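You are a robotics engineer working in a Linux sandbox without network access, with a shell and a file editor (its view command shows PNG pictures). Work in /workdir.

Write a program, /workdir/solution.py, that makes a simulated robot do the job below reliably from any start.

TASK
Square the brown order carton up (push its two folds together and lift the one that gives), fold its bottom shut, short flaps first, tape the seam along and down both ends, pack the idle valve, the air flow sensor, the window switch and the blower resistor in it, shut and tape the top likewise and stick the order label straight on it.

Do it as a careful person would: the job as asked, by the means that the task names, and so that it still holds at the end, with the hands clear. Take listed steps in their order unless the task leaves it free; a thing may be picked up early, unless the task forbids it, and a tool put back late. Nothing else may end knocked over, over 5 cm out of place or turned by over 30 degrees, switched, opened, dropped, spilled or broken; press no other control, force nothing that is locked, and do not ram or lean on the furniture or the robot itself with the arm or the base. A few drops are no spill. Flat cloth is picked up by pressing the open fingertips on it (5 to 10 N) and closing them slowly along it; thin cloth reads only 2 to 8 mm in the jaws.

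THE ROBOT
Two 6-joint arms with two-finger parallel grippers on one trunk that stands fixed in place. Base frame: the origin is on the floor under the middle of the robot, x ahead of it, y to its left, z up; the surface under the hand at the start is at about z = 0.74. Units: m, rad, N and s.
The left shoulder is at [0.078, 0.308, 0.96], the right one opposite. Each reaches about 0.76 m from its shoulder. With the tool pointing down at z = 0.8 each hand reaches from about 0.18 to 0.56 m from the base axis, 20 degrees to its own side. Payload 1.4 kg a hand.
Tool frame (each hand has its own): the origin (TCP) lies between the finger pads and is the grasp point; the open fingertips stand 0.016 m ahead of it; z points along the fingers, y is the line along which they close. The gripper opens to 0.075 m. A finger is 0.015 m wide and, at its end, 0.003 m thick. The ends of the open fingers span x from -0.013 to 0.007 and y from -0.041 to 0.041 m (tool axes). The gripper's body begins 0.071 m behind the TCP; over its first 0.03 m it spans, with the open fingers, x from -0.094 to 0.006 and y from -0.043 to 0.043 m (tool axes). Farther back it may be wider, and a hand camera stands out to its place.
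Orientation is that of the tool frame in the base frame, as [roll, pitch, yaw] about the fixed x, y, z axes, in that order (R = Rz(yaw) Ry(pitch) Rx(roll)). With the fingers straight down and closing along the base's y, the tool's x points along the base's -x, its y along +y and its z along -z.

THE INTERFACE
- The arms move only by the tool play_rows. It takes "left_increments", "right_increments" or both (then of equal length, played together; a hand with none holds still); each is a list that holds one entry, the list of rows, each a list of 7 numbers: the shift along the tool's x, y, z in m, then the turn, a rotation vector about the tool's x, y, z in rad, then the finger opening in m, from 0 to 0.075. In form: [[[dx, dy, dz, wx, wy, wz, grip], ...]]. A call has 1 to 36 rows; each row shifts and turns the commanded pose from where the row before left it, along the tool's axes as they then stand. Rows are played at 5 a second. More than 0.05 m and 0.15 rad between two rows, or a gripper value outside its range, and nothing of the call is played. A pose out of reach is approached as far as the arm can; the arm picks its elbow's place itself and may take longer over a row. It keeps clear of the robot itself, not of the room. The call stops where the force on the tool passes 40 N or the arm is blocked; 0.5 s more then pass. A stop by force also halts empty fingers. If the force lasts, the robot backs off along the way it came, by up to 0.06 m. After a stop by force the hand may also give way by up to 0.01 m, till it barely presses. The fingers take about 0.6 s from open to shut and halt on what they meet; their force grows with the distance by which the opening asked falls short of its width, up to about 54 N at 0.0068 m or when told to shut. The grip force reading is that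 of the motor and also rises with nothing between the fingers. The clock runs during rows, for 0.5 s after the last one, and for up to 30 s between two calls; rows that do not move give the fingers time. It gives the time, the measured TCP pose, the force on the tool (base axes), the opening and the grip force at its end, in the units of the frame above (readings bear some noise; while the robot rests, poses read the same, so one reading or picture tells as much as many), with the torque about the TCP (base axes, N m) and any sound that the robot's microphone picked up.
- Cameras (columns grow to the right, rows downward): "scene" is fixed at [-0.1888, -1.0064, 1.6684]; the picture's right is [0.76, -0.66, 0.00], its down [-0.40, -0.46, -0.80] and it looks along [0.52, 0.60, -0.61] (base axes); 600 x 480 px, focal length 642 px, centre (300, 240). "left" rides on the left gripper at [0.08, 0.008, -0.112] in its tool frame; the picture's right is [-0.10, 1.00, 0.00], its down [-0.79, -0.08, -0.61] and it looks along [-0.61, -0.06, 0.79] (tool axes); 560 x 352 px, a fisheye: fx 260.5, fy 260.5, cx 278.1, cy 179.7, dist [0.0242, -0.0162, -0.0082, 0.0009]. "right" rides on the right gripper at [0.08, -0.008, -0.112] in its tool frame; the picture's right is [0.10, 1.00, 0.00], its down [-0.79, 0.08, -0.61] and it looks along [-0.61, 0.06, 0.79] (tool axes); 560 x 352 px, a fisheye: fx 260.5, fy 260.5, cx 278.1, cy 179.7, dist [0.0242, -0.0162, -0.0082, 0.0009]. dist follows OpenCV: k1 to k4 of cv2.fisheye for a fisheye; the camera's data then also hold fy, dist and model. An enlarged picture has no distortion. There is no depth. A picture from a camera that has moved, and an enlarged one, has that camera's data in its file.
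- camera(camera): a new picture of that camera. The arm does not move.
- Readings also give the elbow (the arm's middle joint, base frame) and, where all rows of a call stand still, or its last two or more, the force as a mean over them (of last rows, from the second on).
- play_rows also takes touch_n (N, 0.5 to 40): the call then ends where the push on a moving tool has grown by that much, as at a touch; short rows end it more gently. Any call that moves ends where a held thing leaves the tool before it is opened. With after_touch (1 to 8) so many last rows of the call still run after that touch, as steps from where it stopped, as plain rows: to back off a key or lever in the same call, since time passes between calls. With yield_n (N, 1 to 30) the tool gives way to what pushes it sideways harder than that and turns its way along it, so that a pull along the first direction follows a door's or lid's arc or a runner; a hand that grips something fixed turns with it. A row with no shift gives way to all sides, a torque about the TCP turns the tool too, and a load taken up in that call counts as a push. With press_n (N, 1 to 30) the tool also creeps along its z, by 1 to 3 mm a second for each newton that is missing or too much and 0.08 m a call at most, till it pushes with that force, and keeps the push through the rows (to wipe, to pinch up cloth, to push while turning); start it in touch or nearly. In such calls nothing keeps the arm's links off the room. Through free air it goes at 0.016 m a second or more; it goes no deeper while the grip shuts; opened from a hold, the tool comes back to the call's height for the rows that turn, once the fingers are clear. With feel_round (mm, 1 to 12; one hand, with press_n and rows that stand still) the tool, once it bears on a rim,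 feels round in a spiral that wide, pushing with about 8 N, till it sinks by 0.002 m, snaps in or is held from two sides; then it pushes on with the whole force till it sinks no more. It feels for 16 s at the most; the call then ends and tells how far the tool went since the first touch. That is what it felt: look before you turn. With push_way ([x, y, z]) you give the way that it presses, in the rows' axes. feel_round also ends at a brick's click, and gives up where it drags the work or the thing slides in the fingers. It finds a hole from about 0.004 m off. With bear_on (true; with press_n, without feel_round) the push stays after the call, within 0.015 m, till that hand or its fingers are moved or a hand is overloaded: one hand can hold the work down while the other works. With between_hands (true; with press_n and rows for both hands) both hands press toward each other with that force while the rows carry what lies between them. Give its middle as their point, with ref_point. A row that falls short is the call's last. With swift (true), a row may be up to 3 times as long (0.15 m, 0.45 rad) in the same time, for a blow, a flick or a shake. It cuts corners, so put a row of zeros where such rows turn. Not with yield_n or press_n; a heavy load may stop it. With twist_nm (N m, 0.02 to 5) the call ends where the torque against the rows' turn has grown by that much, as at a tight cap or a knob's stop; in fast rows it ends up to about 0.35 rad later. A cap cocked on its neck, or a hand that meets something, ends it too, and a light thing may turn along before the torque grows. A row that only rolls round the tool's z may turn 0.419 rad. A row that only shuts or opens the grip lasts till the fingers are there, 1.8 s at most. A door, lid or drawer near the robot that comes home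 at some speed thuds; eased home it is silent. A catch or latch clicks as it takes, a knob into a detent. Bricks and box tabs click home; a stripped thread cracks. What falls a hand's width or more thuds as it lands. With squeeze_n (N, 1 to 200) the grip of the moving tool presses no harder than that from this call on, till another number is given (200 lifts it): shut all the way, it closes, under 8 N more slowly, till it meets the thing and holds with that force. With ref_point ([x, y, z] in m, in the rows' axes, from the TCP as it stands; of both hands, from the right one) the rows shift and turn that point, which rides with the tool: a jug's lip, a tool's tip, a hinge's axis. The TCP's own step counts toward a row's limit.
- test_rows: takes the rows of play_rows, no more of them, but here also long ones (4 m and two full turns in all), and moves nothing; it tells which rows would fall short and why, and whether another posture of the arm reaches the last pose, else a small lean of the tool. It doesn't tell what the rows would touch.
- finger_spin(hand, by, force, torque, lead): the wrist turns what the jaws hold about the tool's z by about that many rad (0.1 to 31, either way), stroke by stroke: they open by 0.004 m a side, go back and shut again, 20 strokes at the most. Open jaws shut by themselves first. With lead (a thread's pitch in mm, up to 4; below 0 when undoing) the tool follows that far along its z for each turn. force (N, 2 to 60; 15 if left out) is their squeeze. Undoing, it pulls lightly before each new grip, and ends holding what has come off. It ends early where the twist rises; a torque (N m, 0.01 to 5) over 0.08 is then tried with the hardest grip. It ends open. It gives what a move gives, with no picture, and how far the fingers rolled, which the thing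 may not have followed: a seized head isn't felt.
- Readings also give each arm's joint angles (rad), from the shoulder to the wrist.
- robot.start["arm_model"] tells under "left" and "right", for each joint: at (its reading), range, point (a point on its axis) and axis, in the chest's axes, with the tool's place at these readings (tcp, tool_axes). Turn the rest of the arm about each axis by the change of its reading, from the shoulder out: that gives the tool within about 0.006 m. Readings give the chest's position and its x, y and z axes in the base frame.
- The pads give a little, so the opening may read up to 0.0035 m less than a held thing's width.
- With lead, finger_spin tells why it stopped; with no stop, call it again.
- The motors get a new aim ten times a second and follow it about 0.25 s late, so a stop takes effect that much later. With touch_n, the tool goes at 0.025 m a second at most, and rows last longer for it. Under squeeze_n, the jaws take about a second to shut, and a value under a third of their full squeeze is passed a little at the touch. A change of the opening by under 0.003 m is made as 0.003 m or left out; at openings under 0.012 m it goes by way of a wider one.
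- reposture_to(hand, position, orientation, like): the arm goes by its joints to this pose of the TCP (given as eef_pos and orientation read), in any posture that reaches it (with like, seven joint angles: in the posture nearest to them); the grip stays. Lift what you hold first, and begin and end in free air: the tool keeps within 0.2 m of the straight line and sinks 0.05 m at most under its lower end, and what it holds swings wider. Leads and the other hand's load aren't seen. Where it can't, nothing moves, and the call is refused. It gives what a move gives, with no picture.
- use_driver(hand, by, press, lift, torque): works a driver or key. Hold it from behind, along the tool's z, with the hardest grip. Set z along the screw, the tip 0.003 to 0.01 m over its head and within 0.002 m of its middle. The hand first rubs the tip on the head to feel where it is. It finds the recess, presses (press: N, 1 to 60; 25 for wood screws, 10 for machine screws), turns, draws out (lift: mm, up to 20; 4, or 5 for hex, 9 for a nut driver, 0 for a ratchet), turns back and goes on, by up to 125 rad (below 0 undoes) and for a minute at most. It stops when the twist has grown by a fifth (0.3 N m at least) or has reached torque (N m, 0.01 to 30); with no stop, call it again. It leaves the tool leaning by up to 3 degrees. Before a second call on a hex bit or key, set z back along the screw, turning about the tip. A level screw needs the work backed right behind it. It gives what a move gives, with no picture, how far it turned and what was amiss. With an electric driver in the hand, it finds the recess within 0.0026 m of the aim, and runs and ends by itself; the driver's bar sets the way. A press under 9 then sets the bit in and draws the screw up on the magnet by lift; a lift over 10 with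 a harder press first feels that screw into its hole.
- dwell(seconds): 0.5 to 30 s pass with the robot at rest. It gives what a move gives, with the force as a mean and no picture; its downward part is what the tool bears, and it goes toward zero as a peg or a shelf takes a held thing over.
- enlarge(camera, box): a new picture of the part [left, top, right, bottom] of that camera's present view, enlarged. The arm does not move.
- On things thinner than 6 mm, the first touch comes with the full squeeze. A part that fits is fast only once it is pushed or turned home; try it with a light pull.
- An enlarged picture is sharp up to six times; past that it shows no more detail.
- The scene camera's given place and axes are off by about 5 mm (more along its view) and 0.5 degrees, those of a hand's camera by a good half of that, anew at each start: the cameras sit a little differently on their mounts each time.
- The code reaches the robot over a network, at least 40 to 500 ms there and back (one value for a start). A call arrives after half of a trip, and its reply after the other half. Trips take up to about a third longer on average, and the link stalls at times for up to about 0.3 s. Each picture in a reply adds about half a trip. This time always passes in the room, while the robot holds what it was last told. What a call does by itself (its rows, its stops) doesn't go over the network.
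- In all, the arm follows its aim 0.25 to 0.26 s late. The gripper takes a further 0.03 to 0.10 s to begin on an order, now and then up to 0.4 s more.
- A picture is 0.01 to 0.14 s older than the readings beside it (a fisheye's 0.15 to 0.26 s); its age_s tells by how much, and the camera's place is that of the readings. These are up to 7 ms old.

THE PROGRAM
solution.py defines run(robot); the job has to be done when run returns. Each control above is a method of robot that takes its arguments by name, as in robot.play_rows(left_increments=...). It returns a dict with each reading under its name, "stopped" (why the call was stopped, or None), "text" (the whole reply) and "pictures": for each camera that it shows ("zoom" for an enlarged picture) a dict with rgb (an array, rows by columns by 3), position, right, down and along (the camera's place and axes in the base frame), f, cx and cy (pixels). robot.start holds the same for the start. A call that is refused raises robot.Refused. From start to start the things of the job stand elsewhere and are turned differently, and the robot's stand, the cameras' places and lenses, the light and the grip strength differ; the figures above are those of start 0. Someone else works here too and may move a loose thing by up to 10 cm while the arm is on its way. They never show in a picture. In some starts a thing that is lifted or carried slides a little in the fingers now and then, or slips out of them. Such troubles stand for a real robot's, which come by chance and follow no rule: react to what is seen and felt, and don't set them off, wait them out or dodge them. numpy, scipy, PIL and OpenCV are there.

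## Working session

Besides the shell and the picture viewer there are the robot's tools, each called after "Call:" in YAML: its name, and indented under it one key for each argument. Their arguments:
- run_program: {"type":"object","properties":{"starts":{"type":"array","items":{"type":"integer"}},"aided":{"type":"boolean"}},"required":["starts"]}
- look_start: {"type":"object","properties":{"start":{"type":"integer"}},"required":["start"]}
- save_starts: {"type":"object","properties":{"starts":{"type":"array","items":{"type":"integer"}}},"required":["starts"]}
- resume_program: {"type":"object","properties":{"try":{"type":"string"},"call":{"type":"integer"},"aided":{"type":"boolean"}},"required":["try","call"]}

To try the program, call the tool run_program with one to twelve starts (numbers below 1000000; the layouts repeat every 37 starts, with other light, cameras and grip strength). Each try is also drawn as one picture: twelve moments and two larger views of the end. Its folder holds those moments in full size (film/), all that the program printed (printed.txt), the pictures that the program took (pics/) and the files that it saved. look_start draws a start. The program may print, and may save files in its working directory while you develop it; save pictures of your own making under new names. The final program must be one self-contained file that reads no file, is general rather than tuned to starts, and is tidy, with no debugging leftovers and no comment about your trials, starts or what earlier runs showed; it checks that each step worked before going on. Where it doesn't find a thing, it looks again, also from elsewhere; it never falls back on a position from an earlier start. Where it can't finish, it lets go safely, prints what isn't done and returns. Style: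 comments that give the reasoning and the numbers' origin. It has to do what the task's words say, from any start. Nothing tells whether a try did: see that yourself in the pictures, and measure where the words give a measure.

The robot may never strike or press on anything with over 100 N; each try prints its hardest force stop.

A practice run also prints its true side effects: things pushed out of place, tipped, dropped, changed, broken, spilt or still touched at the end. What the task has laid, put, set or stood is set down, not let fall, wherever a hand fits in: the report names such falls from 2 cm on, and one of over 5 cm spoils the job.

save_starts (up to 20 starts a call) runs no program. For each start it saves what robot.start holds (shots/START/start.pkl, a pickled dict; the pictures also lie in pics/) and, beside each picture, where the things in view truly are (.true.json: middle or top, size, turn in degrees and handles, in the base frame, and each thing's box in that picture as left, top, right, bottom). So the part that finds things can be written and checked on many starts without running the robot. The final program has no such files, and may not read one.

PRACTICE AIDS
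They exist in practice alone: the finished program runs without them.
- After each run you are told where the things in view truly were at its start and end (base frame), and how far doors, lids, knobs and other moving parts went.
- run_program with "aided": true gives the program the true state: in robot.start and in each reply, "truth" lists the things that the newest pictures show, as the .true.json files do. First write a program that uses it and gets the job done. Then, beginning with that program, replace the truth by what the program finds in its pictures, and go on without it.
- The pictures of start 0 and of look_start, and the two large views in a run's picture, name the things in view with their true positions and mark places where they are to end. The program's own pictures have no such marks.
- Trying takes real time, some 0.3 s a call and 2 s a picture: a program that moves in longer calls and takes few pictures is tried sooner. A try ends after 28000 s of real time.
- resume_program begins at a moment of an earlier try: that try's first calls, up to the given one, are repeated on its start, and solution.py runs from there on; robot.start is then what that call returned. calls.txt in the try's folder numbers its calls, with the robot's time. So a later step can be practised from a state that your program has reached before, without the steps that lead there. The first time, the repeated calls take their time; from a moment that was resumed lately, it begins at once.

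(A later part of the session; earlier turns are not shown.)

```bash
cd /workdir; wc -c dev/m_*.py; cat dev/m_kin.py dev/m_arm.py
```

```text
  8783 dev/m_arm.py
  3754 dev/m_body.py
 10939 dev/m_carry.py
  3218 dev/m_carton.py
  8876 dev/m_erect.py
  6916 dev/m_eyes.py
 11907 dev/m_find.py
  7183 dev/m_fold.py
  1418 dev/m_job.py
  5697 dev/m_kin.py
  8547 dev/m_label.py
  8077 dev/m_pack.py
 10650 dev/m_plan.py
  5318 dev/m_shove.py
 10813 dev/m_tape.py
  2379 dev/m_things.py
  7886 dev/m_view.py
122361 total
from contextlib import suppress
from itertools import product

import numpy as np
import cv2
from scipy.optimize import least_squares, minimize
from scipy.sparse.csgraph import dijkstra
from scipy.spatial.distance import cdist
from scipy.spatial.transform import Rotation

LEFT, RIGHT = SIDES = ("left", "right")
X, Y, Z = np.eye(3)


class Failed(Exception):
    """A step did not work and could not be put right."""


class Missed(Failed):
    """A thing was not where it had been seen, has left the jaws or is in the way. Worth another try."""


# ------------------------------------------------------------------ geometry

def length(v):
    return np.linalg.norm(v, axis=-1)


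def unit(v):
    v = np.asarray(v, float)
    return v / (length(v)[..., None] + 1e-12)


def dot(a, b):
    return (np.asarray(a) * b).sum(-1)


def cross(a, b):
    a, b = np.asarray(a), np.asarray(b)
    return a[..., [1, 2, 0]] * b[..., [2, 0, 1]] - a[..., [2, 0, 1]] * b[..., [1, 2, 0]]


def turn_by(vector):
    return cv2.Rodrigues(np.asarray(vector, float))[0]


def turn_of(R):
    return Rotation.from_matrix(R).as_rotvec()


def rot(axis, degrees):
    return turn_by(unit(axis) * np.radians(degrees))


def pose(p=(0, 0, 0), R=np.eye(3)):
    T = np.zeros(np.broadcast_shapes(np.shape(p)[:-1], np.shape(R)[:-2]) + (4, 4))
    T[..., :3, :3], T[..., :3, 3], T[..., 3, 3] = R, p, 1
    return T


def standing(x, y, yaw, z):
    return pose((x, y, z), rot(Z, yaw))


def inv(T):
    return pose(-T[:3, :3].T @ T[:3, 3], T[:3, :3].T)


def at(T, points):
    return np.asarray(points, float) @ T[:3, :3].T + T[:3, 3]


def frame_zx(z, x):
    z = unit(z)
    x = unit(x - z * dot(z, x)[..., None])
    return np.stack([x, cross(z, x), z + 0 * x], -1)


def frame_zy(z, y):
    return frame_zx(z, cross(y, z))


def between(A, B, t):
    turn = turn_of(A[:3, :3].T @ B[:3, :3])
    return pose(A[:3, 3] * (1 - t) + B[:3, 3] * t, A[:3, :3] @ turn_by(turn * t))


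def apart(A, B):
    """Distance and angle between two poses."""
    cosine = (np.trace(A[:3, :3].T @ B[:3, :3]) - 1) / 2
    return np.linalg.norm(A[:3, 3] - B[:3, 3]), np.arccos(np.clip(cosine, -1, 1))


def heading(v):
    return np.degrees(np.arctan2(v[1], v[0]))


def wrap(degrees, period=360):
    return (degrees + period / 2) % period - period / 2


# ------------------------------------------------------------------ kinematics
# Lengths and ranges are those of robot.start["arm_model"]: a turntable, three
# pitch joints in one upright plane, then the wrist's yaw and roll.

FOOT = {LEFT: np.array([0.06, 0.3, 0.96]), RIGHT: np.array([0.06, -0.3, 0.96])}
SHOULDER, UPPER, FORE, WRIST = 0.02, 0.264, 0.2523, 0.074
FORE_BEND = np.arctan2(0.06, 0.245)
WRIST_IN_TOOL = np.array([-0.044, 0, -0.1663])
LOW = np.array([-2.58, -1.536, 0.035, -1.536, -1.536, -2.059])
HIGH = np.array([2.58, 2.059, 3.054, 1.536, 1.536, 2.059])
SWEEP = np.array([0.45, 0.45, 0.4, 0.26, 0.22, 0.2])      # about how far the hand moves for a radian of each joint
TIP = np.array([0, 0, 0.016])
OPEN = 0.075


def arm_plane(q1):
    """Unit vectors along and across the upright plane that the arm works in."""
    zero = np.zeros_like(q1)
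    return np.stack([np.cos(q1), np.sin(q1), zero], -1), np.stack([-np.sin(q1), np.cos(q1), zero], -1)


def inverse(side, T):
    """Joint angles for one tool pose or many, and the room left to the nearest limit (rad; 0.1 m of reach is 1)."""
    x, z = T[..., :3, 0], T[..., :3, 2]
    wrist = T[..., :3, :3] @ WRIST_IN_TOOL + T[..., :3, 3] - FOOT[side]
    q1 = np.arctan2(wrist[..., 1], wrist[..., 0])
    out, across = arm_plane(q1)
    pitch = np.arctan2(dot(z, out), z[..., 2]) % (2 * np.pi)
    q5 = np.arcsin(np.clip(dot(z, across), -1, 1))
    x0 = np.cos(pitch)[..., None] * out - np.sin(pitch)[..., None] * Z
    q6 = np.arctan2(dot(cross(x0, x), z), dot(x0, x))
    r = dot(wrist, out) - WRIST * np.sin(pitch) - SHOULDER
    h = wrist[..., 2] - WRIST * np.cos(pitch)
    span = np.hypot(r, h)
    bend = np.arccos(np.clip((span ** 2 - UPPER ** 2 - FORE ** 2) / (2 * UPPER * FORE), -1, 1))
    q2 = np.arctan2(r, h) - np.arctan2(FORE * np.sin(bend), UPPER + FORE * np.cos(bend))
    q3 = bend + FORE_BEND
    q = np.stack([q1, q2, q3, pitch - q2 - q3, q5, q6], -1)
    return q, np.minimum(np.minimum(q - LOW, HIGH - q).min(-1), 10 * (UPPER + FORE - span))


def skeleton(side, q):
    """Tool pose, and a point and the axis of each joint, for one set of joint angles or many."""
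    q = np.asarray(q, float)
    out, across = arm_plane(q[..., 0])
    q2, q3, q4, q5, q6 = (q[..., k, None] for k in range(1, 6))

    def lean(angle):
        return np.sin(angle) * out + np.cos(angle) * Z

    pitch = q2 + q3 + q4
    shoulder = FOOT[side] + SHOULDER * out
    elbow = shoulder + UPPER * lean(q2)
    cuff = elbow + FORE * lean(q2 + q3 - FORE_BEND)
    wrist = cuff + WRIST * lean(pitch)
    z = np.cos(q5) * lean(pitch) + np.sin(q5) * across
    x0 = lean(pitch + np.pi / 2)
    x = np.cos(q6) * x0 + np.sin(q6) * cross(z, x0)
    R = np.stack([x, cross(z, x), z], -1)
    points = np.stack([FOOT[side] + 0 * out, shoulder, elbow, cuff, wrist, wrist], -2)
    axes = np.stack([Z + 0 * out, across, across, across, -x0, z], -2)
    return pose(wrist - R @ WRIST_IN_TOOL, R), points, axes


def forward(side, q):
    return skeleton(side, q)[0]


def lever(side, q, point):
    """How a point of the tool moves with each joint (6 x 3)."""
    T, points, axes = skeleton(side, q)
    return cross(axes, at(T, point) - points)


def held_at(point, R, in_tool=TIP):
    """The tool pose that puts a point of the tool, by default the fingertips, there."""
    return pose(np.asarray(point, float) - R @ in_tool, R)

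# ------------------------------------------------------------------ moving the soft arms
# Each joint is a spring with dry friction. Both figures come from the lag of the
# joint readings behind the command, set against the force and torque readings.

STIFFNESS = np.array([76, 76, 76, 9.6, 9.4, 10])
# Beyond the motors, unseen by the readings, a joint has some play and sags for each metre of the
# hand's lever. These two come from matching the hand cameras' pictures over many postures.
PLAY = np.radians([0.16, 0.03, 0, 0, 0.09, 0.09])
SAG, HAND_BALANCE = np.radians([0, 1.0, 1.2, 3.2, 6.0, 0]), np.array([-0.04, 0, -0.13])


def friction_lag(q):
    return np.radians([0.38, max(0.3, 1.0 + 0.9 * np.sin(q[1])), 1.05, 0.9, 0.8, 0.67])


class Arm:
    """Where one arm is meant to be, and the command that gets it there."""

    def __init__(self, side, readings):
        self.side, self.readings = side, readings
        self.offset = np.zeros(6)             # how far each joint truly lies from its reading
        self.mount = pose()                   # and the camera from its given place
        self.sliding = np.zeros(6)            # the way each joint last went, -1 to 1
        self.q, self.sent = self.joints, self.reading
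        self.trim = np.zeros(6)               # what the spring model leaves unexplained
        self.push, self.grip = np.zeros(3), float(np.clip(self.gap, 0, OPEN))
        self.empty()

    def empty(self):
        self.held, self.taken_at = 0.0, None  # the width of what it holds, and the pose in which it took that
        self.load = np.zeros((0, 4))          # balls (x, y, z, radius) round it
        self.weight, self.weight_at, self.push_at = 0.0, TIP, TIP

    @property
    def reading(self):
        turn = Rotation.from_euler("xyz", self.readings[self.side + "_orientation"])
        return pose(self.readings[self.side + "_eef_pos"], turn.as_matrix())

    def unread(self, q):
        return self.offset - PLAY * self.sliding - SAG * lever(self.side, q, HAND_BALANCE)[:, 2]

    @property
    def joints(self):
        q = inverse(self.side, self.reading)[0]
        return q + self.unread(q)

    @property
    def tool(self):
        return forward(self.side, self.joints)

    @property
    def tip(self):
        return at(self.tool, TIP)

    @property
    def aim(self):
        return forward(self.side, self.q)

    @property
    def gap(self):
        return self.readings[self.side + "_finger_gap"]

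    @property
    def holding(self):
        return 0 < self.held < 3 * self.gap

    def command(self, q, push):
        """The pose to send so that friction, load and push leave the joints at q."""
        self.sliding = np.clip(self.sliding + (q - self.q) / np.radians(0.25), -1, 1)
        self.q, self.push = q, push
        torque = lever(self.side, q, self.push_at) @ push + lever(self.side, q, self.weight_at) @ (self.weight * Z)
        ahead = q - self.unread(q) + friction_lag(q) * self.sliding + self.trim + torque / STIFFNESS
        return forward(self.side, np.clip(ahead, LOW + [0, 0, 0.3, 0.005, 0.005, 0.005], HIGH - 0.005))


class Arms:
    """Plays joint paths and straight lines on one arm or both."""

    def __init__(self, robot):
        self.robot = robot
        self.readings = dict(robot.start)
        self.arm = {side: Arm(side, self.readings) for side in SIDES}
        self.moving, self.heard = False, ""

    def call(self, control, **arguments):
        reply = getattr(self.robot, control)(**arguments)
        self.readings.update(reply)
        self.moving = control == "play_rows"
        self.heard += "".join(line for line in reply["text"].splitlines() if line.startswith("heard"))
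        return reply

    def play(self, paths, push=None, grip=None, **options):
        """paths: joint angles by side, one per row. push: the force to exert at the end, or one per row.
        grip: the opening, or the first and last one. Tells whether all of it was within reach."""
        count = max(len(path) for path in paths.values())
        targets, openings = {}, {}
        for side, path in paths.items():
            arm = self.arm[side]
            openings[side] = np.linspace(*np.broadcast_to((grip or {}).get(side, arm.grip), 2), count + 1)[1:]
            arm.grip = float(openings[side][-1])
            forces = np.asarray((push or {}).get(side, arm.push), float)
            if forces.ndim == 1:
                forces = np.linspace(arm.push, forces, count + 1)[1:]
            path = list(path) + [path[-1]] * (count - len(path))
            targets[side] = [arm.command(q, force) for q, force in zip(path, forces)]
        rows = {side: [] for side in paths}
        for k in range(count):
            # A row may span 0.05 m and 0.15 rad at most.
            steps = [np.divide(apart(self.arm[side].sent, targets[side][k]), (0.048, 0.145)) for side in paths]
            pieces = int(1 + np.max(steps))
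            for side in paths:
                arm = self.arm[side]
                begin = arm.sent
                for piece in range(1, pieces + 1):
                    T = between(begin, targets[side][k], piece / pieces)
                    step, arm.sent = inv(arm.sent) @ T, T
                    rows[side].append([float(v) for v in (*step[:3, 3], *turn_of(step[:3, :3]), openings[side][k])])
        for first in range(0, max(map(len, rows.values())), 36):
            part = {side + "_increments": [rows[side][first:first + 36]] for side in paths}
            reply = self.call("play_rows", **part, **options)
            if reply["stopped"] or "out of reach" in reply["text"]:
                # After a stop the robot takes its present pose as the command.
                for side in paths:
                    arm = self.arm[side]
                    arm.q, arm.sent, arm.sliding, arm.push = arm.joints, arm.reading, np.zeros(6), np.zeros(3)
                if reply["stopped"]:
                    raise Missed(reply["stopped"])
                return False
        if any(self.arm[side].held and not self.arm[side].holding for side in paths):
            raise Missed("a thing has slipped out of the jaws")
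        return True

    def line(self, ways, pace=0.025, rest=0, **options):
        """Straight lines through the poses given by side, at pace metres a row."""
        ways = {side: way if isinstance(way, list) else [way] for side, way in ways.items()}
        paths = {side: [] for side in ways}
        now = {side: self.arm[side].aim for side in ways}
        for k in range(max(map(len, ways.values()))):
            goal = {side: way[min(k, len(way) - 1)] for side, way in ways.items()}
            count = int(1 + np.max([np.divide(apart(now[side], goal[side]), (pace, 4 * pace)) for side in ways]))
            for side in ways:
                for i in range(1, count + 1):
                    q, room = inverse(side, between(now[side], goal[side], i / count))
                    if room < -0.1:
                        raise Missed("the %s arm cannot reach" % side)
                    paths[side].append(np.clip(q, LOW, HIGH))
            now = goal
        return self.play({side: path + path[-1:] * rest for side, path in paths.items()}, **options)

    def stay(self, sides, rows=2, **options):
        return self.play({side: [self.arm[side].q] * rows for side in sides}, **options)

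    def set_grip(self, side, opening, rows=4, **options):
        return self.stay([side], rows, grip={side: opening}, **options)

    def grasp(self, side, widths, squeeze):
        """Shut the jaws on a thing whose width lies between these two."""
        arm = self.arm[side]
        self.set_grip(side, 0, 7, squeeze_n=squeeze)
        if not widths[0] < arm.gap < widths[1]:
            self.set_grip(side, OPEN)
            raise Missed("the jaws have not got the thing")
        arm.held, arm.taken_at = arm.gap, arm.aim

    def settle(self, *sides, within=0.0015):
        """In free air: trim the command until the joints read what they should."""
        for _ in range(3):
            off = [side for side in sides if np.linalg.norm(
                at(self.arm[side].tool, self.arm[side].push_at) - at(self.arm[side].aim, self.arm[side].push_at)) > within]
            if not off:
                return
            for side in off:
                arm = self.arm[side]
                short = arm.q - arm.joints
                wrong = np.abs(short) > np.radians(0.12)
                onward = wrong & (short * arm.sliding > 0.8 * np.abs(short))
                arm.trim = np.clip(arm.trim + short * np.where(onward, 1.0, 0.5 * wrong), -0.06, 0.06)
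                arm.sliding = np.where(wrong, np.sign(short), arm.sliding)
            self.stay(off)

    def wait(self, seconds):
        self.call("dwell", seconds=seconds)
```

```bash
cd /workdir; cat dev/m_body.py dev/m_plan.py dev/m_carton.py dev/m_things.py
```

```text
# ------------------------------------------------------------------ what may collide
# The arm and hand are a set of balls, everything else is boxes.

# One finger: x, distance outward from its pad, z and radius. It is a triangular
# plate, straight along its +x edge and thickening towards the palm.
FINGER = np.array([[0.000, 0.000, 0.010, 0.006], [-0.008, 0.001, -0.006, 0.009], [-0.003, 0.006, -0.026, 0.010],
                   [-0.031, 0.006, -0.026, 0.011], [-0.008, 0.012, -0.053, 0.016], [-0.045, 0.012, -0.053, 0.018],
                   [-0.078, 0.010, -0.063, 0.016]])
# Palm, motor, camera stalk, camera and the ends of the fingers' rails: x, y, z and radius.
PALM = np.array([[-0.044, 0, -0.092, 0.049], [-0.044, 0, -0.135, 0.036], [0.010, 0, -0.138, 0.014],
                 [0.048, 0, -0.132, 0.014], [0.088, 0, -0.125, 0.028]]
                + [[x, y, -0.08, 0.012] for x in (-0.012, -0.076) for y in (-0.037, 0.037)])
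# The four long edges of the shut fingers: where each begins at the tip, and the way it runs.
RIDGE_START = np.array([[x, y, 0.016] for x in (0.007, -0.008) for y in (0.003, -0.003)])
RIDGE_WAY = np.array([[x, y, -1] for x in (0, -1) for y in (0.36, -0.36)])


def hand_balls(opening):
    fingers = [(FINGER + [0, opening / 2, 0, 0]) * [1, sign, 1, 1] for sign in (1, -1)]
    return np.vstack([np.stack(fingers, 1).reshape(-1, 4), PALM])


def body_balls(side, q, opening, load=np.zeros((0, 4))):
    """Centres (... x n x 3) and radii of the balls of hand, load and arm; the two fingertips come first."""
    T, points, axes = skeleton(side, q)
    riding = np.vstack([hand_balls(opening), load])
    shoulder, elbow, cuff, wrist = (points[..., k, :] for k in range(1, 5))
    # The forearm is cranked: it leaves the elbow 0.06 m off the joint.
    chord = unit(cuff - elbow)
    crank = cuff - 0.245 * (np.cos(FORE_BEND) * chord + np.sin(FORE_BEND) * cross(axes[..., 1, :], chord))
    links = [(wrist, 0.04), (wrist + 0.062 * axes[..., 4, :], 0.044), (cuff, 0.048), (elbow, 0.06)]
    links += [(cuff + t * (crank - cuff), 0.042) for t in (0.2, 0.4, 0.6, 0.8, 1.0)]
    links += [(shoulder + t * (elbow - shoulder), 0.048) for t in (0.0, 0.25, 0.5, 0.75)]
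    centres = np.concatenate([riding[:, :3] @ np.swapaxes(T[..., :3, :3], -1, -2) + T[..., None, :3, 3],
                              np.stack([centre for centre, _ in links], -2)], -2)
    return centres, np.concatenate([riding[:, 3], [radius for _, radius in links]])


class Box:
    """A box, given by a frame and its lowest and highest corner in that frame."""

    SIGNS = np.array([[x, y, z] for x in (-1, 1) for y in (-1, 1) for z in (-1, 1)])

    def __init__(self, frame, low, high):
        self.frame = frame @ pose((np.asarray(low) + high) / 2)
        self.half = (np.asarray(high) - low) / 2

    def distance(self, points):
        """Below 0 inside."""
        beyond = np.abs((points - self.frame[:3, 3]) @ self.frame[:3, :3]) - self.half
        return length(np.maximum(beyond, 0)) + np.minimum(beyond.max(-1), 0)

    def entry(self, starts, ways, margin=0.0):
        """After how many of their ways rays enter the box; infinite where they miss it."""
        ways = ways @ self.frame[:3, :3] + 1e-9
        middle, half = (self.frame[:3, 3] - starts) @ self.frame[:3, :3] / ways, (self.half + margin) / np.abs(ways)
        first = np.maximum((middle - half).max(-1), 0)
        return np.where(first < (middle + half).min(-1), first, np.inf)

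    def corners(self):
        return at(self.frame, self.SIGNS * self.half)


# The beam that carries both arms, and the mast behind them, as the scene camera shows them.
TRUNK = [Box(pose(), (-0.1, -0.44, 0.77), (0.17, 0.44, 0.85)), Box(pose(), (-0.1, -0.07, 0), (0.04, 0.07, 1.7))]

# ------------------------------------------------------------------ choosing poses and ways

def grid(*values):
    return np.stack(np.meshgrid(*values, indexing="ij"), -1).reshape(-1, len(values)).astype(float)


def over(excess, tolerance):
    """A cost that is 0 without excess and 1 at the tolerance."""
    return (np.maximum(excess, 0) / tolerance) ** 2


def attitudes(side, point, leans=range(-30, 81, 10), swings=range(-45, 46, 15), rolls=range(-105, 106, 15)):
    """Tool orientations near a point: leaning away from the shoulder, swung to the side and rolled (degrees)."""
    lean, swing, roll = grid(leans, swings, rolls).T
    q = np.stack([heading(point - FOOT[side]) + 0 * lean, 0 * lean, 0 * lean, 180 - lean, swing, roll], -1)
    return forward(side, np.radians(q))[:, :3, :3]


def rise(R, normal):
    """By how many degrees the shut fingers rise from a face that their tips touch."""
    return np.degrees(np.arcsin((unit(RIDGE_WAY) @ np.swapaxes(R, -1, -2) @ normal).min(-1)))


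def poking(point, R, normal):
    """Tool poses that put the foremost corner of the shut fingertips on a point of a face."""
    corners = RIDGE_START @ np.swapaxes(R, 1, 2)
    return pose(point - corners[np.arange(len(R)), (corners @ normal).argmin(1)], R)


def other(side):
    return LEFT if side == RIGHT else RIGHT


class Planner(Arms):
    """Arms that know what stands round them."""

    def __init__(self, robot):
        super().__init__(robot)
        self.table = 0.74
        self.solids = {"trunk": TRUNK}

    def boxes(self, *without):
        return [box for name, boxes in self.solids.items() if name not in without for box in boxes]

    def gaps(self, side, q, boxes, opening=None, alone=False, load=None):
        """The centre of each ball of the arm and how clear it is of the table, the boxes and the other arm."""
        arm, mate = self.arm[side], self.arm[other(side)]
        load = arm.load if load is None else load
        centres, radii = body_balls(side, q, arm.grip if opening is None else opening, load)
        free = centres[..., 2] - self.table
        for box in boxes:
            free = np.minimum(free, box.distance(centres))
        # The hand and its load may also meet their own upper arm, whose balls come last.
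        riding = len(FINGER) * 2 + len(PALM) + len(load)
        own = length(centres[..., :riding, None, :] - centres[..., None, -4:, :]) - radii[-4:]
        free[..., :riding] = np.minimum(free[..., :riding], own.min(-1))
        if not alone:
            balls, sizes = body_balls(mate.side, mate.q, mate.grip, mate.load)
            free = np.minimum(free, (cdist(centres.reshape(-1, 3), balls) - sizes).min(-1).reshape(free.shape))
        return centres, free - radii

    def strain(self, side, poses, boxes, touching=2, **how):
        """Joint angles, and a cost that passes 1 as a joint nears its limit or a ball, but the first few, a box."""
        q, room = inverse(side, poses)
        cost = over(0.2 - room, 0.12) + 100 * (room < 0)
        near = room > -0.1
        free = self.gaps(side, q[near], boxes, **how)[1][:, touching:]
        cost[near] += ((np.maximum(0.025 - free, 0) / 0.018) ** 3).max(-1)
        return q, cost

    def choose(self, side, steps, boxes=None, liking=None, **how):
        """One pose from each step's options, so that the whole way is easy, clear and smooth. Gives its worst cost too."""
        total = before = None
        trail = []
        for k, options in enumerate(steps):
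            q, cost = self.strain(side, options, boxes[k] if boxes else self.boxes(), **how)
            cost = cost + (liking[k] if liking else 0)
            keep = np.argsort(cost)[:400]
            q, cost = q[keep], cost[keep]
            onward = np.zeros((len(q), 1)) if k == 0 else total + 3 * cdist(q, before, "sqeuclidean")
            trail.append((options[keep], cost, onward.argmin(1)))
            total, before = cost + onward.min(1), q
        way, worst, index = [], 0, total.argmin()
        for options, cost, came_from in trail[::-1]:
            way, worst, index = [options[index]] + way, max(worst, cost[index]), came_from[index]
        return way, worst

    def easiest(self, side, options, moves, boxes, liking=0, **how):
        """The option that is best at its worst when it is carried through these moves, and that cost."""
        costs = np.zeros(len(options))
        for k, move in enumerate(moves):
            hopeful = np.argsort(costs + liking)[:600 if k else None]
            costs[np.setdiff1d(np.arange(len(costs)), hopeful)] = np.inf
            costs[hopeful] = np.maximum(costs[hopeful], self.strain(side, move @ options[hopeful], boxes, **how)[1])
        return options[(costs + liking).argmin()], (costs + liking).min()

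    def beside(self, side, options, lift, boxes, opening, way):
        """The easiest of these poses, reached from that high above, that leaves room for the other arm on its way."""
        mate = self.arm[other(side)]
        q, cost = self.strain(side, options, boxes, touching=4, opening=opening, alone=True)
        cost += self.strain(side, pose(lift * Z) @ options, boxes, touching=4, opening=opening, alone=True)[1]
        balls, sizes = body_balls(mate.side, inverse(mate.side, np.array(way))[0], 0.022, mate.load)
        good = np.argsort(cost)[:500]
        centres, radii = body_balls(side, q[good], opening)
        free = (cdist(centres.reshape(-1, 3), balls.reshape(-1, 3)) - np.tile(sizes, len(balls))).min(1).reshape(len(good), -1) - radii
        cost = cost[good] + (np.maximum(0.04 - free.min(1), 0) / 0.025) ** 3 + (1 + options[good, 2, 2])
        note(self, side, [options[good[cost.argmin()]]], [cost.min(), 1000 + 1000 * free.min(1)[cost.argmin()]])
        return options[good[cost.argmin()]]

    def route(self, side, goal, opening):
        """A clear joint path: the shortest way through a cloud of postures, checked link by link."""
        arm, boxes = self.arm[side], self.boxes()
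        ends = np.array([arm.q, goal])
        opening = max(opening, arm.grip)
        end_centres, end_free = self.gaps(side, ends, boxes, opening)

        def link(a, b, step):
            return np.linspace(a, b, 2 + int(np.abs((b - a) * SWEEP).max() / step))

        def clear(a, b, margin):
            # The ends may lie close to something, so the margin opens like a funnel from them.
            centres, free = self.gaps(side, link(a, b, 0.008), boxes, opening)
            funnel = (end_free[:, None] + 0.2 * length(centres - end_centres[:, None])).min(0)
            return (free > np.minimum(margin, funnel - 0.004)).all()

        random = np.random.default_rng(0)
        tools = forward(side, ends)[random.integers(2, size=150)]
        away = random.uniform((-0.1, -0.1, 0), (0.06, 0.1, 0.25), (150, 3)) - 0.05 * tools[:, :3, 2]
        backed, room = inverse(side, pose(away * random.uniform(0.2, 1, (150, 1))) @ tools)
        loose = ends[0] + random.uniform(size=(150, 1)) * (goal - ends[0]) + random.normal(0, 0.35, (150, 6))
        cloud = np.vstack([backed[room > 0.03], np.clip(loose, LOW + 0.1, HIGH - 0.1)])
        for margin in (0.03, 0.015, 0.005):
            nodes = np.array([*ends, *(q for q in cloud if clear(q, q, margin))]) if not clear(*ends, margin) else ends
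            lengths = cdist(nodes * SWEEP, nodes * SWEEP) + 0.02
            for _ in range(300):
                before = dijkstra(lengths, indices=0, return_predecessors=True)[1]
                if before[1] < 0:
                    break
                chain = [1]
                while chain[0]:
                    chain.insert(0, before[chain[0]])
                links = list(zip(chain, chain[1:]))
                blocked = [pair for pair in links if not clear(*nodes[list(pair)], margin)]
                if not blocked:
                    return [q for pair in links for q in [*link(*nodes[list(pair)], 0.03)[1:], nodes[pair[1]]]]
                for pair in blocked:
                    lengths[pair] = 0
        raise Missed("the %s arm finds no clear way" % side)

    def go(self, side, T, opening=None):
        """Through free air to a pose."""
        opening = self.arm[side].grip if opening is None else opening
        goal, room = inverse(side, T)
        if room < -0.05:
            raise Missed("the %s arm cannot reach" % side)
        for _ in range(3):
            path = self.route(side, np.clip(goal, LOW, HIGH), opening)
            if self.play({side: path}, push={side: np.zeros(3)}, grip={side: opening}):
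                return
        raise Missed("the %s arm is blocked on its way" % side)

    def go_both(self, poses):
        """With shut jaws. The arm whose goal is the clearer of the other arm goes first."""
        room = {side: self.gaps(side, inverse(side, T)[0], [], 0)[1][6:].min() for side, T in poses.items()}
        first = max(room, key=room.get)
        if room[first] < 0.02:
            self.make_room(first)
        for side in (first, other(first)):
            self.go(side, poses[side], 0)

    def park(self, side):
        """Drawn in and turned outward, high above the table."""
        T = forward(side, np.radians([-5 if side == LEFT else -35, -15, 85, 75, 0, 0]))
        if apart(T, self.arm[side].aim)[0] > 0.01:
            self.go(side, T)

    def make_room(self, side):
        self.park(other(side))

    def set_down(self, side, way):
        """Down along these poses, open just enough, and back."""
        arm = self.arm[side]
        self.go(side, way[0])
        self.settle(side, within=0.003)
        self.line({side: way[1:]}, pace=0.008)
        trace(self, side, 'down %.4f' % arm.gap)
        arm.empty()
        self.stay([side])
        self.set_grip(side, min(max(arm.gap, 0.04) + 0.016, OPEN))
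        self.line({side: way[-2::-1]}, pace=0.014)

    def let_go(self):
        """After a mishap: stop pushing, draw the hands up, put back what they still hold, and park them."""
        for side, arm in self.arm.items():
            if not (arm.holding and len(arm.load)):
                arm.empty()
                self.set_grip(side, min(arm.gap + 0.02, OPEN), push={side: 0 * Z})
            with suppress(Failed):
                self.line({side: pose(0.04 * Z - 0.02 * arm.aim[:3, 2]) @ arm.aim}, pace=0.008, push={side: 0 * Z})
        for side in SIDES + SIDES:            # the first may have to wait for the second
            with suppress(Failed):
                if self.arm[side].holding:
                    self.set_down(side, [pose(z * Z) @ self.arm[side].taken_at for z in (0.05, 0)])
                self.arm[side].empty()
                self.park(side)

# ------------------------------------------------------------------ the carton
# Sizes between the creases, as measured on the carton; its weight in N as read while it hangs in the jaws.

LONG, SHORT, WALL, FLAP, CARD, CARTON_WEIGHT = 0.24, 0.17, 0.101, 0.085, 0.004, 1.1
NEAR, FAR = ENDS = ("near", "far")
INWARD = {NEAR: 0, RIGHT: 90, FAR: 180, LEFT: 270}


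class Carton:
    """The opened carton. Its frame lies amid the creases of the end in work, x along the seam, z out of that end.
    Its height runs from there to the other end, with that end's flaps while they are open."""

    def __init__(self, frame, height, shear=0.0, folded=None):
        self.frame, self.height, self.shear = frame, height, shear
        self.folded = dict(folded or dict.fromkeys(INWARD, 0.0))

    @property
    def middle(self):
        return at(self.frame, -WALL / 2 * Z)

    def moved(self, x=0.0, y=0.0, yaw=0.0, shear=0.0):
        move = standing(x, y, yaw, 0)
        return Carton(pose(self.middle) @ move @ pose(-self.middle) @ self.frame, self.height, self.shear + shear, self.folded)

    def crease(self, edge):
        """A frame on a flap's crease, x inward. The short flaps are creased one thickness lower."""
        R, shear = rot(Z, INWARD[edge]), rot(Z, self.shear)
        if edge in ENDS:
            return self.frame @ pose(R @ (-LONG / 2, 0, -CARD), shear @ R)
        return self.frame @ pose(shear @ R @ (-SHORT / 2, 0, 0), R)

    def flap(self, edge, angle=None):
        """That frame turned with the flap, which runs along its z."""
        return self.crease(edge) @ pose(R=rot(Y, self.folded[edge] if angle is None else angle))

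    def boxes(self, **angles):
        boxes = []
        for edge in INWARD:
            crease, half = self.crease(edge), np.array([CARD, SHORT if edge in ENDS else LONG, 0]) / 2
            depth = self.height - 2 * CARD * (edge in ENDS)
            flap = crease @ pose(R=rot(Y, angles.get(edge, self.folded[edge])))
            boxes += [Box(crease, -half - depth * Z, half), Box(flap, -half, half + FLAP * Z)]
        return boxes

    def tape(self, eye):
        """The corners of those stretches of the tape on the end in work that face that point. It is 0.048 wide and runs 0.05 down."""
        top, end = CARD / 2, LONG / 2 + CARD / 2
        stretches = [(Z, (-end, -0.02, top), (end, 0.02, top))] + [(x * X, (x, -0.02, -0.045), (x, 0.02, top)) for x in (-end, end)]
        way = at(inv(self.frame), eye)
        return [Box(self.frame, low, high).corners() for normal, low, high in stretches if normal @ (way - low) > 0]

    def resting(self, table):
        """The four ways in which it may come to rest round its long axis, the nearest first."""
        points, axis = at(inv(self.frame), np.vstack(corners_of(self.boxes()))), self.frame[:3, 0] * (1, 1, 0)
        middle = (points.min(0) + points.max(0)) / 2
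        frames = [held_at(at(self.frame, middle), frame_zx(rot(axis, turn) @ Z, axis), middle) for turn in (0, 90, 180, 270)]
        return [Carton(pose((table - at(frame, points)[:, 2].min()) * Z) @ frame, self.height, self.shear, self.folded)
                for frame in sorted(frames, key=lambda frame: apart(frame, self.frame)[1])]

# ------------------------------------------------------------------ the other things
# Sizes as measured on them. The tape gun's frame lies amid it as it lies on its side:
# x towards the nose, z up. It rolls towards its -y.

GUN_HALF, GUN_WEIGHT, GUN_BALANCE = 0.029, 4.2, np.array([0.01, 0, 0])
ROLLER, ROLLER_RADIUS = np.array([0.141, -0.05, 0.003]), 0.0125
ROLL, ROLL_RADIUS, HANDLE_Y = np.array([0.036, 0.0085, 0]), 0.054, -0.0175
GUN_BALLS = np.array([[*(ROLLER + z * Z), ROLLER_RADIUS] for z in (0.013, -0.013)] + [[0.1, -0.025, 0, 0.025], [*ROLL, 0.058]]
                     + [[x, HANDLE_Y, 0, 0.018] for x in (-0.04, -0.075, -0.11, -0.14)])
GUN_SHAPE = [np.array([ROLL + ROLL_RADIUS * rot(Z, angle) @ X + z * Z for angle in range(0, 360, 20) for z in (-0.027, 0.027)]),
             Box(pose(), (-0.1535, HANDLE_Y - 0.011, -0.018), (-0.023, HANDLE_Y + 0.011, 0.014)).corners()]
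LABEL, FEEDER_HEIGHT = np.array([0.114, 0.076, 0]), 0.075
PART = np.array([0.074, 0.044, 0.031])        # the four parts are within 0.006 of this


def part_box(place, size=PART + 0.006):
    """A part's frame lies on the table under its middle."""
    return Box(place, np.multiply(size, (-0.5, -0.5, 0)), np.multiply(size, (0.5, 0.5, 1)))


def gun_boxes(gun):
    return [Box(gun, (-0.02, -0.05, -GUN_HALF), (0.092, 0.063, GUN_HALF)), Box(gun, (0.09, -0.063, -GUN_HALF), (0.154, -0.01, GUN_HALF)),
            Box(gun, (-0.154, -0.03, -0.018), (-0.02, -0.005, 0.016))]


def feeder_boxes(label):
    """The label's x runs from its free end into the feeder."""
    return [Box(label, (-0.033, -0.06, -FEEDER_HEIGHT), (0.085, 0.06, 0))]


def sheet_boxes(foot):
    """The instruction sheet, leaning back along x from the middle of its foot, and the stand behind it."""
    return [Box(foot @ pose(R=rot(Y, 30)), (0, -0.215, 0), (0.06, 0.215, 0.315)), Box(foot, (0.08, -0.215, 0), (0.26, 0.215, 0.12))]


def flat_boxes(flat):
    """The flat carton's layers. Its frame lies on the table under the lower long wall, x towards the fold that gives."""
    half, gap = WALL / 2 + FLAP, CARD / 2
    return [Box(flat, (gap - LONG / 2, -half, 0), (LONG / 2, half, CARD)),
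            Box(flat @ pose(-LONG / 2 * X, rot(Y, -2)), (gap, CARD - half, 0.003), (SHORT + gap, half - CARD, 0.007)),
            Box(flat, (SHORT - LONG / 2 + gap, -half, 0.005), (SHORT + LONG / 2 - gap, half, 0.013))]
```

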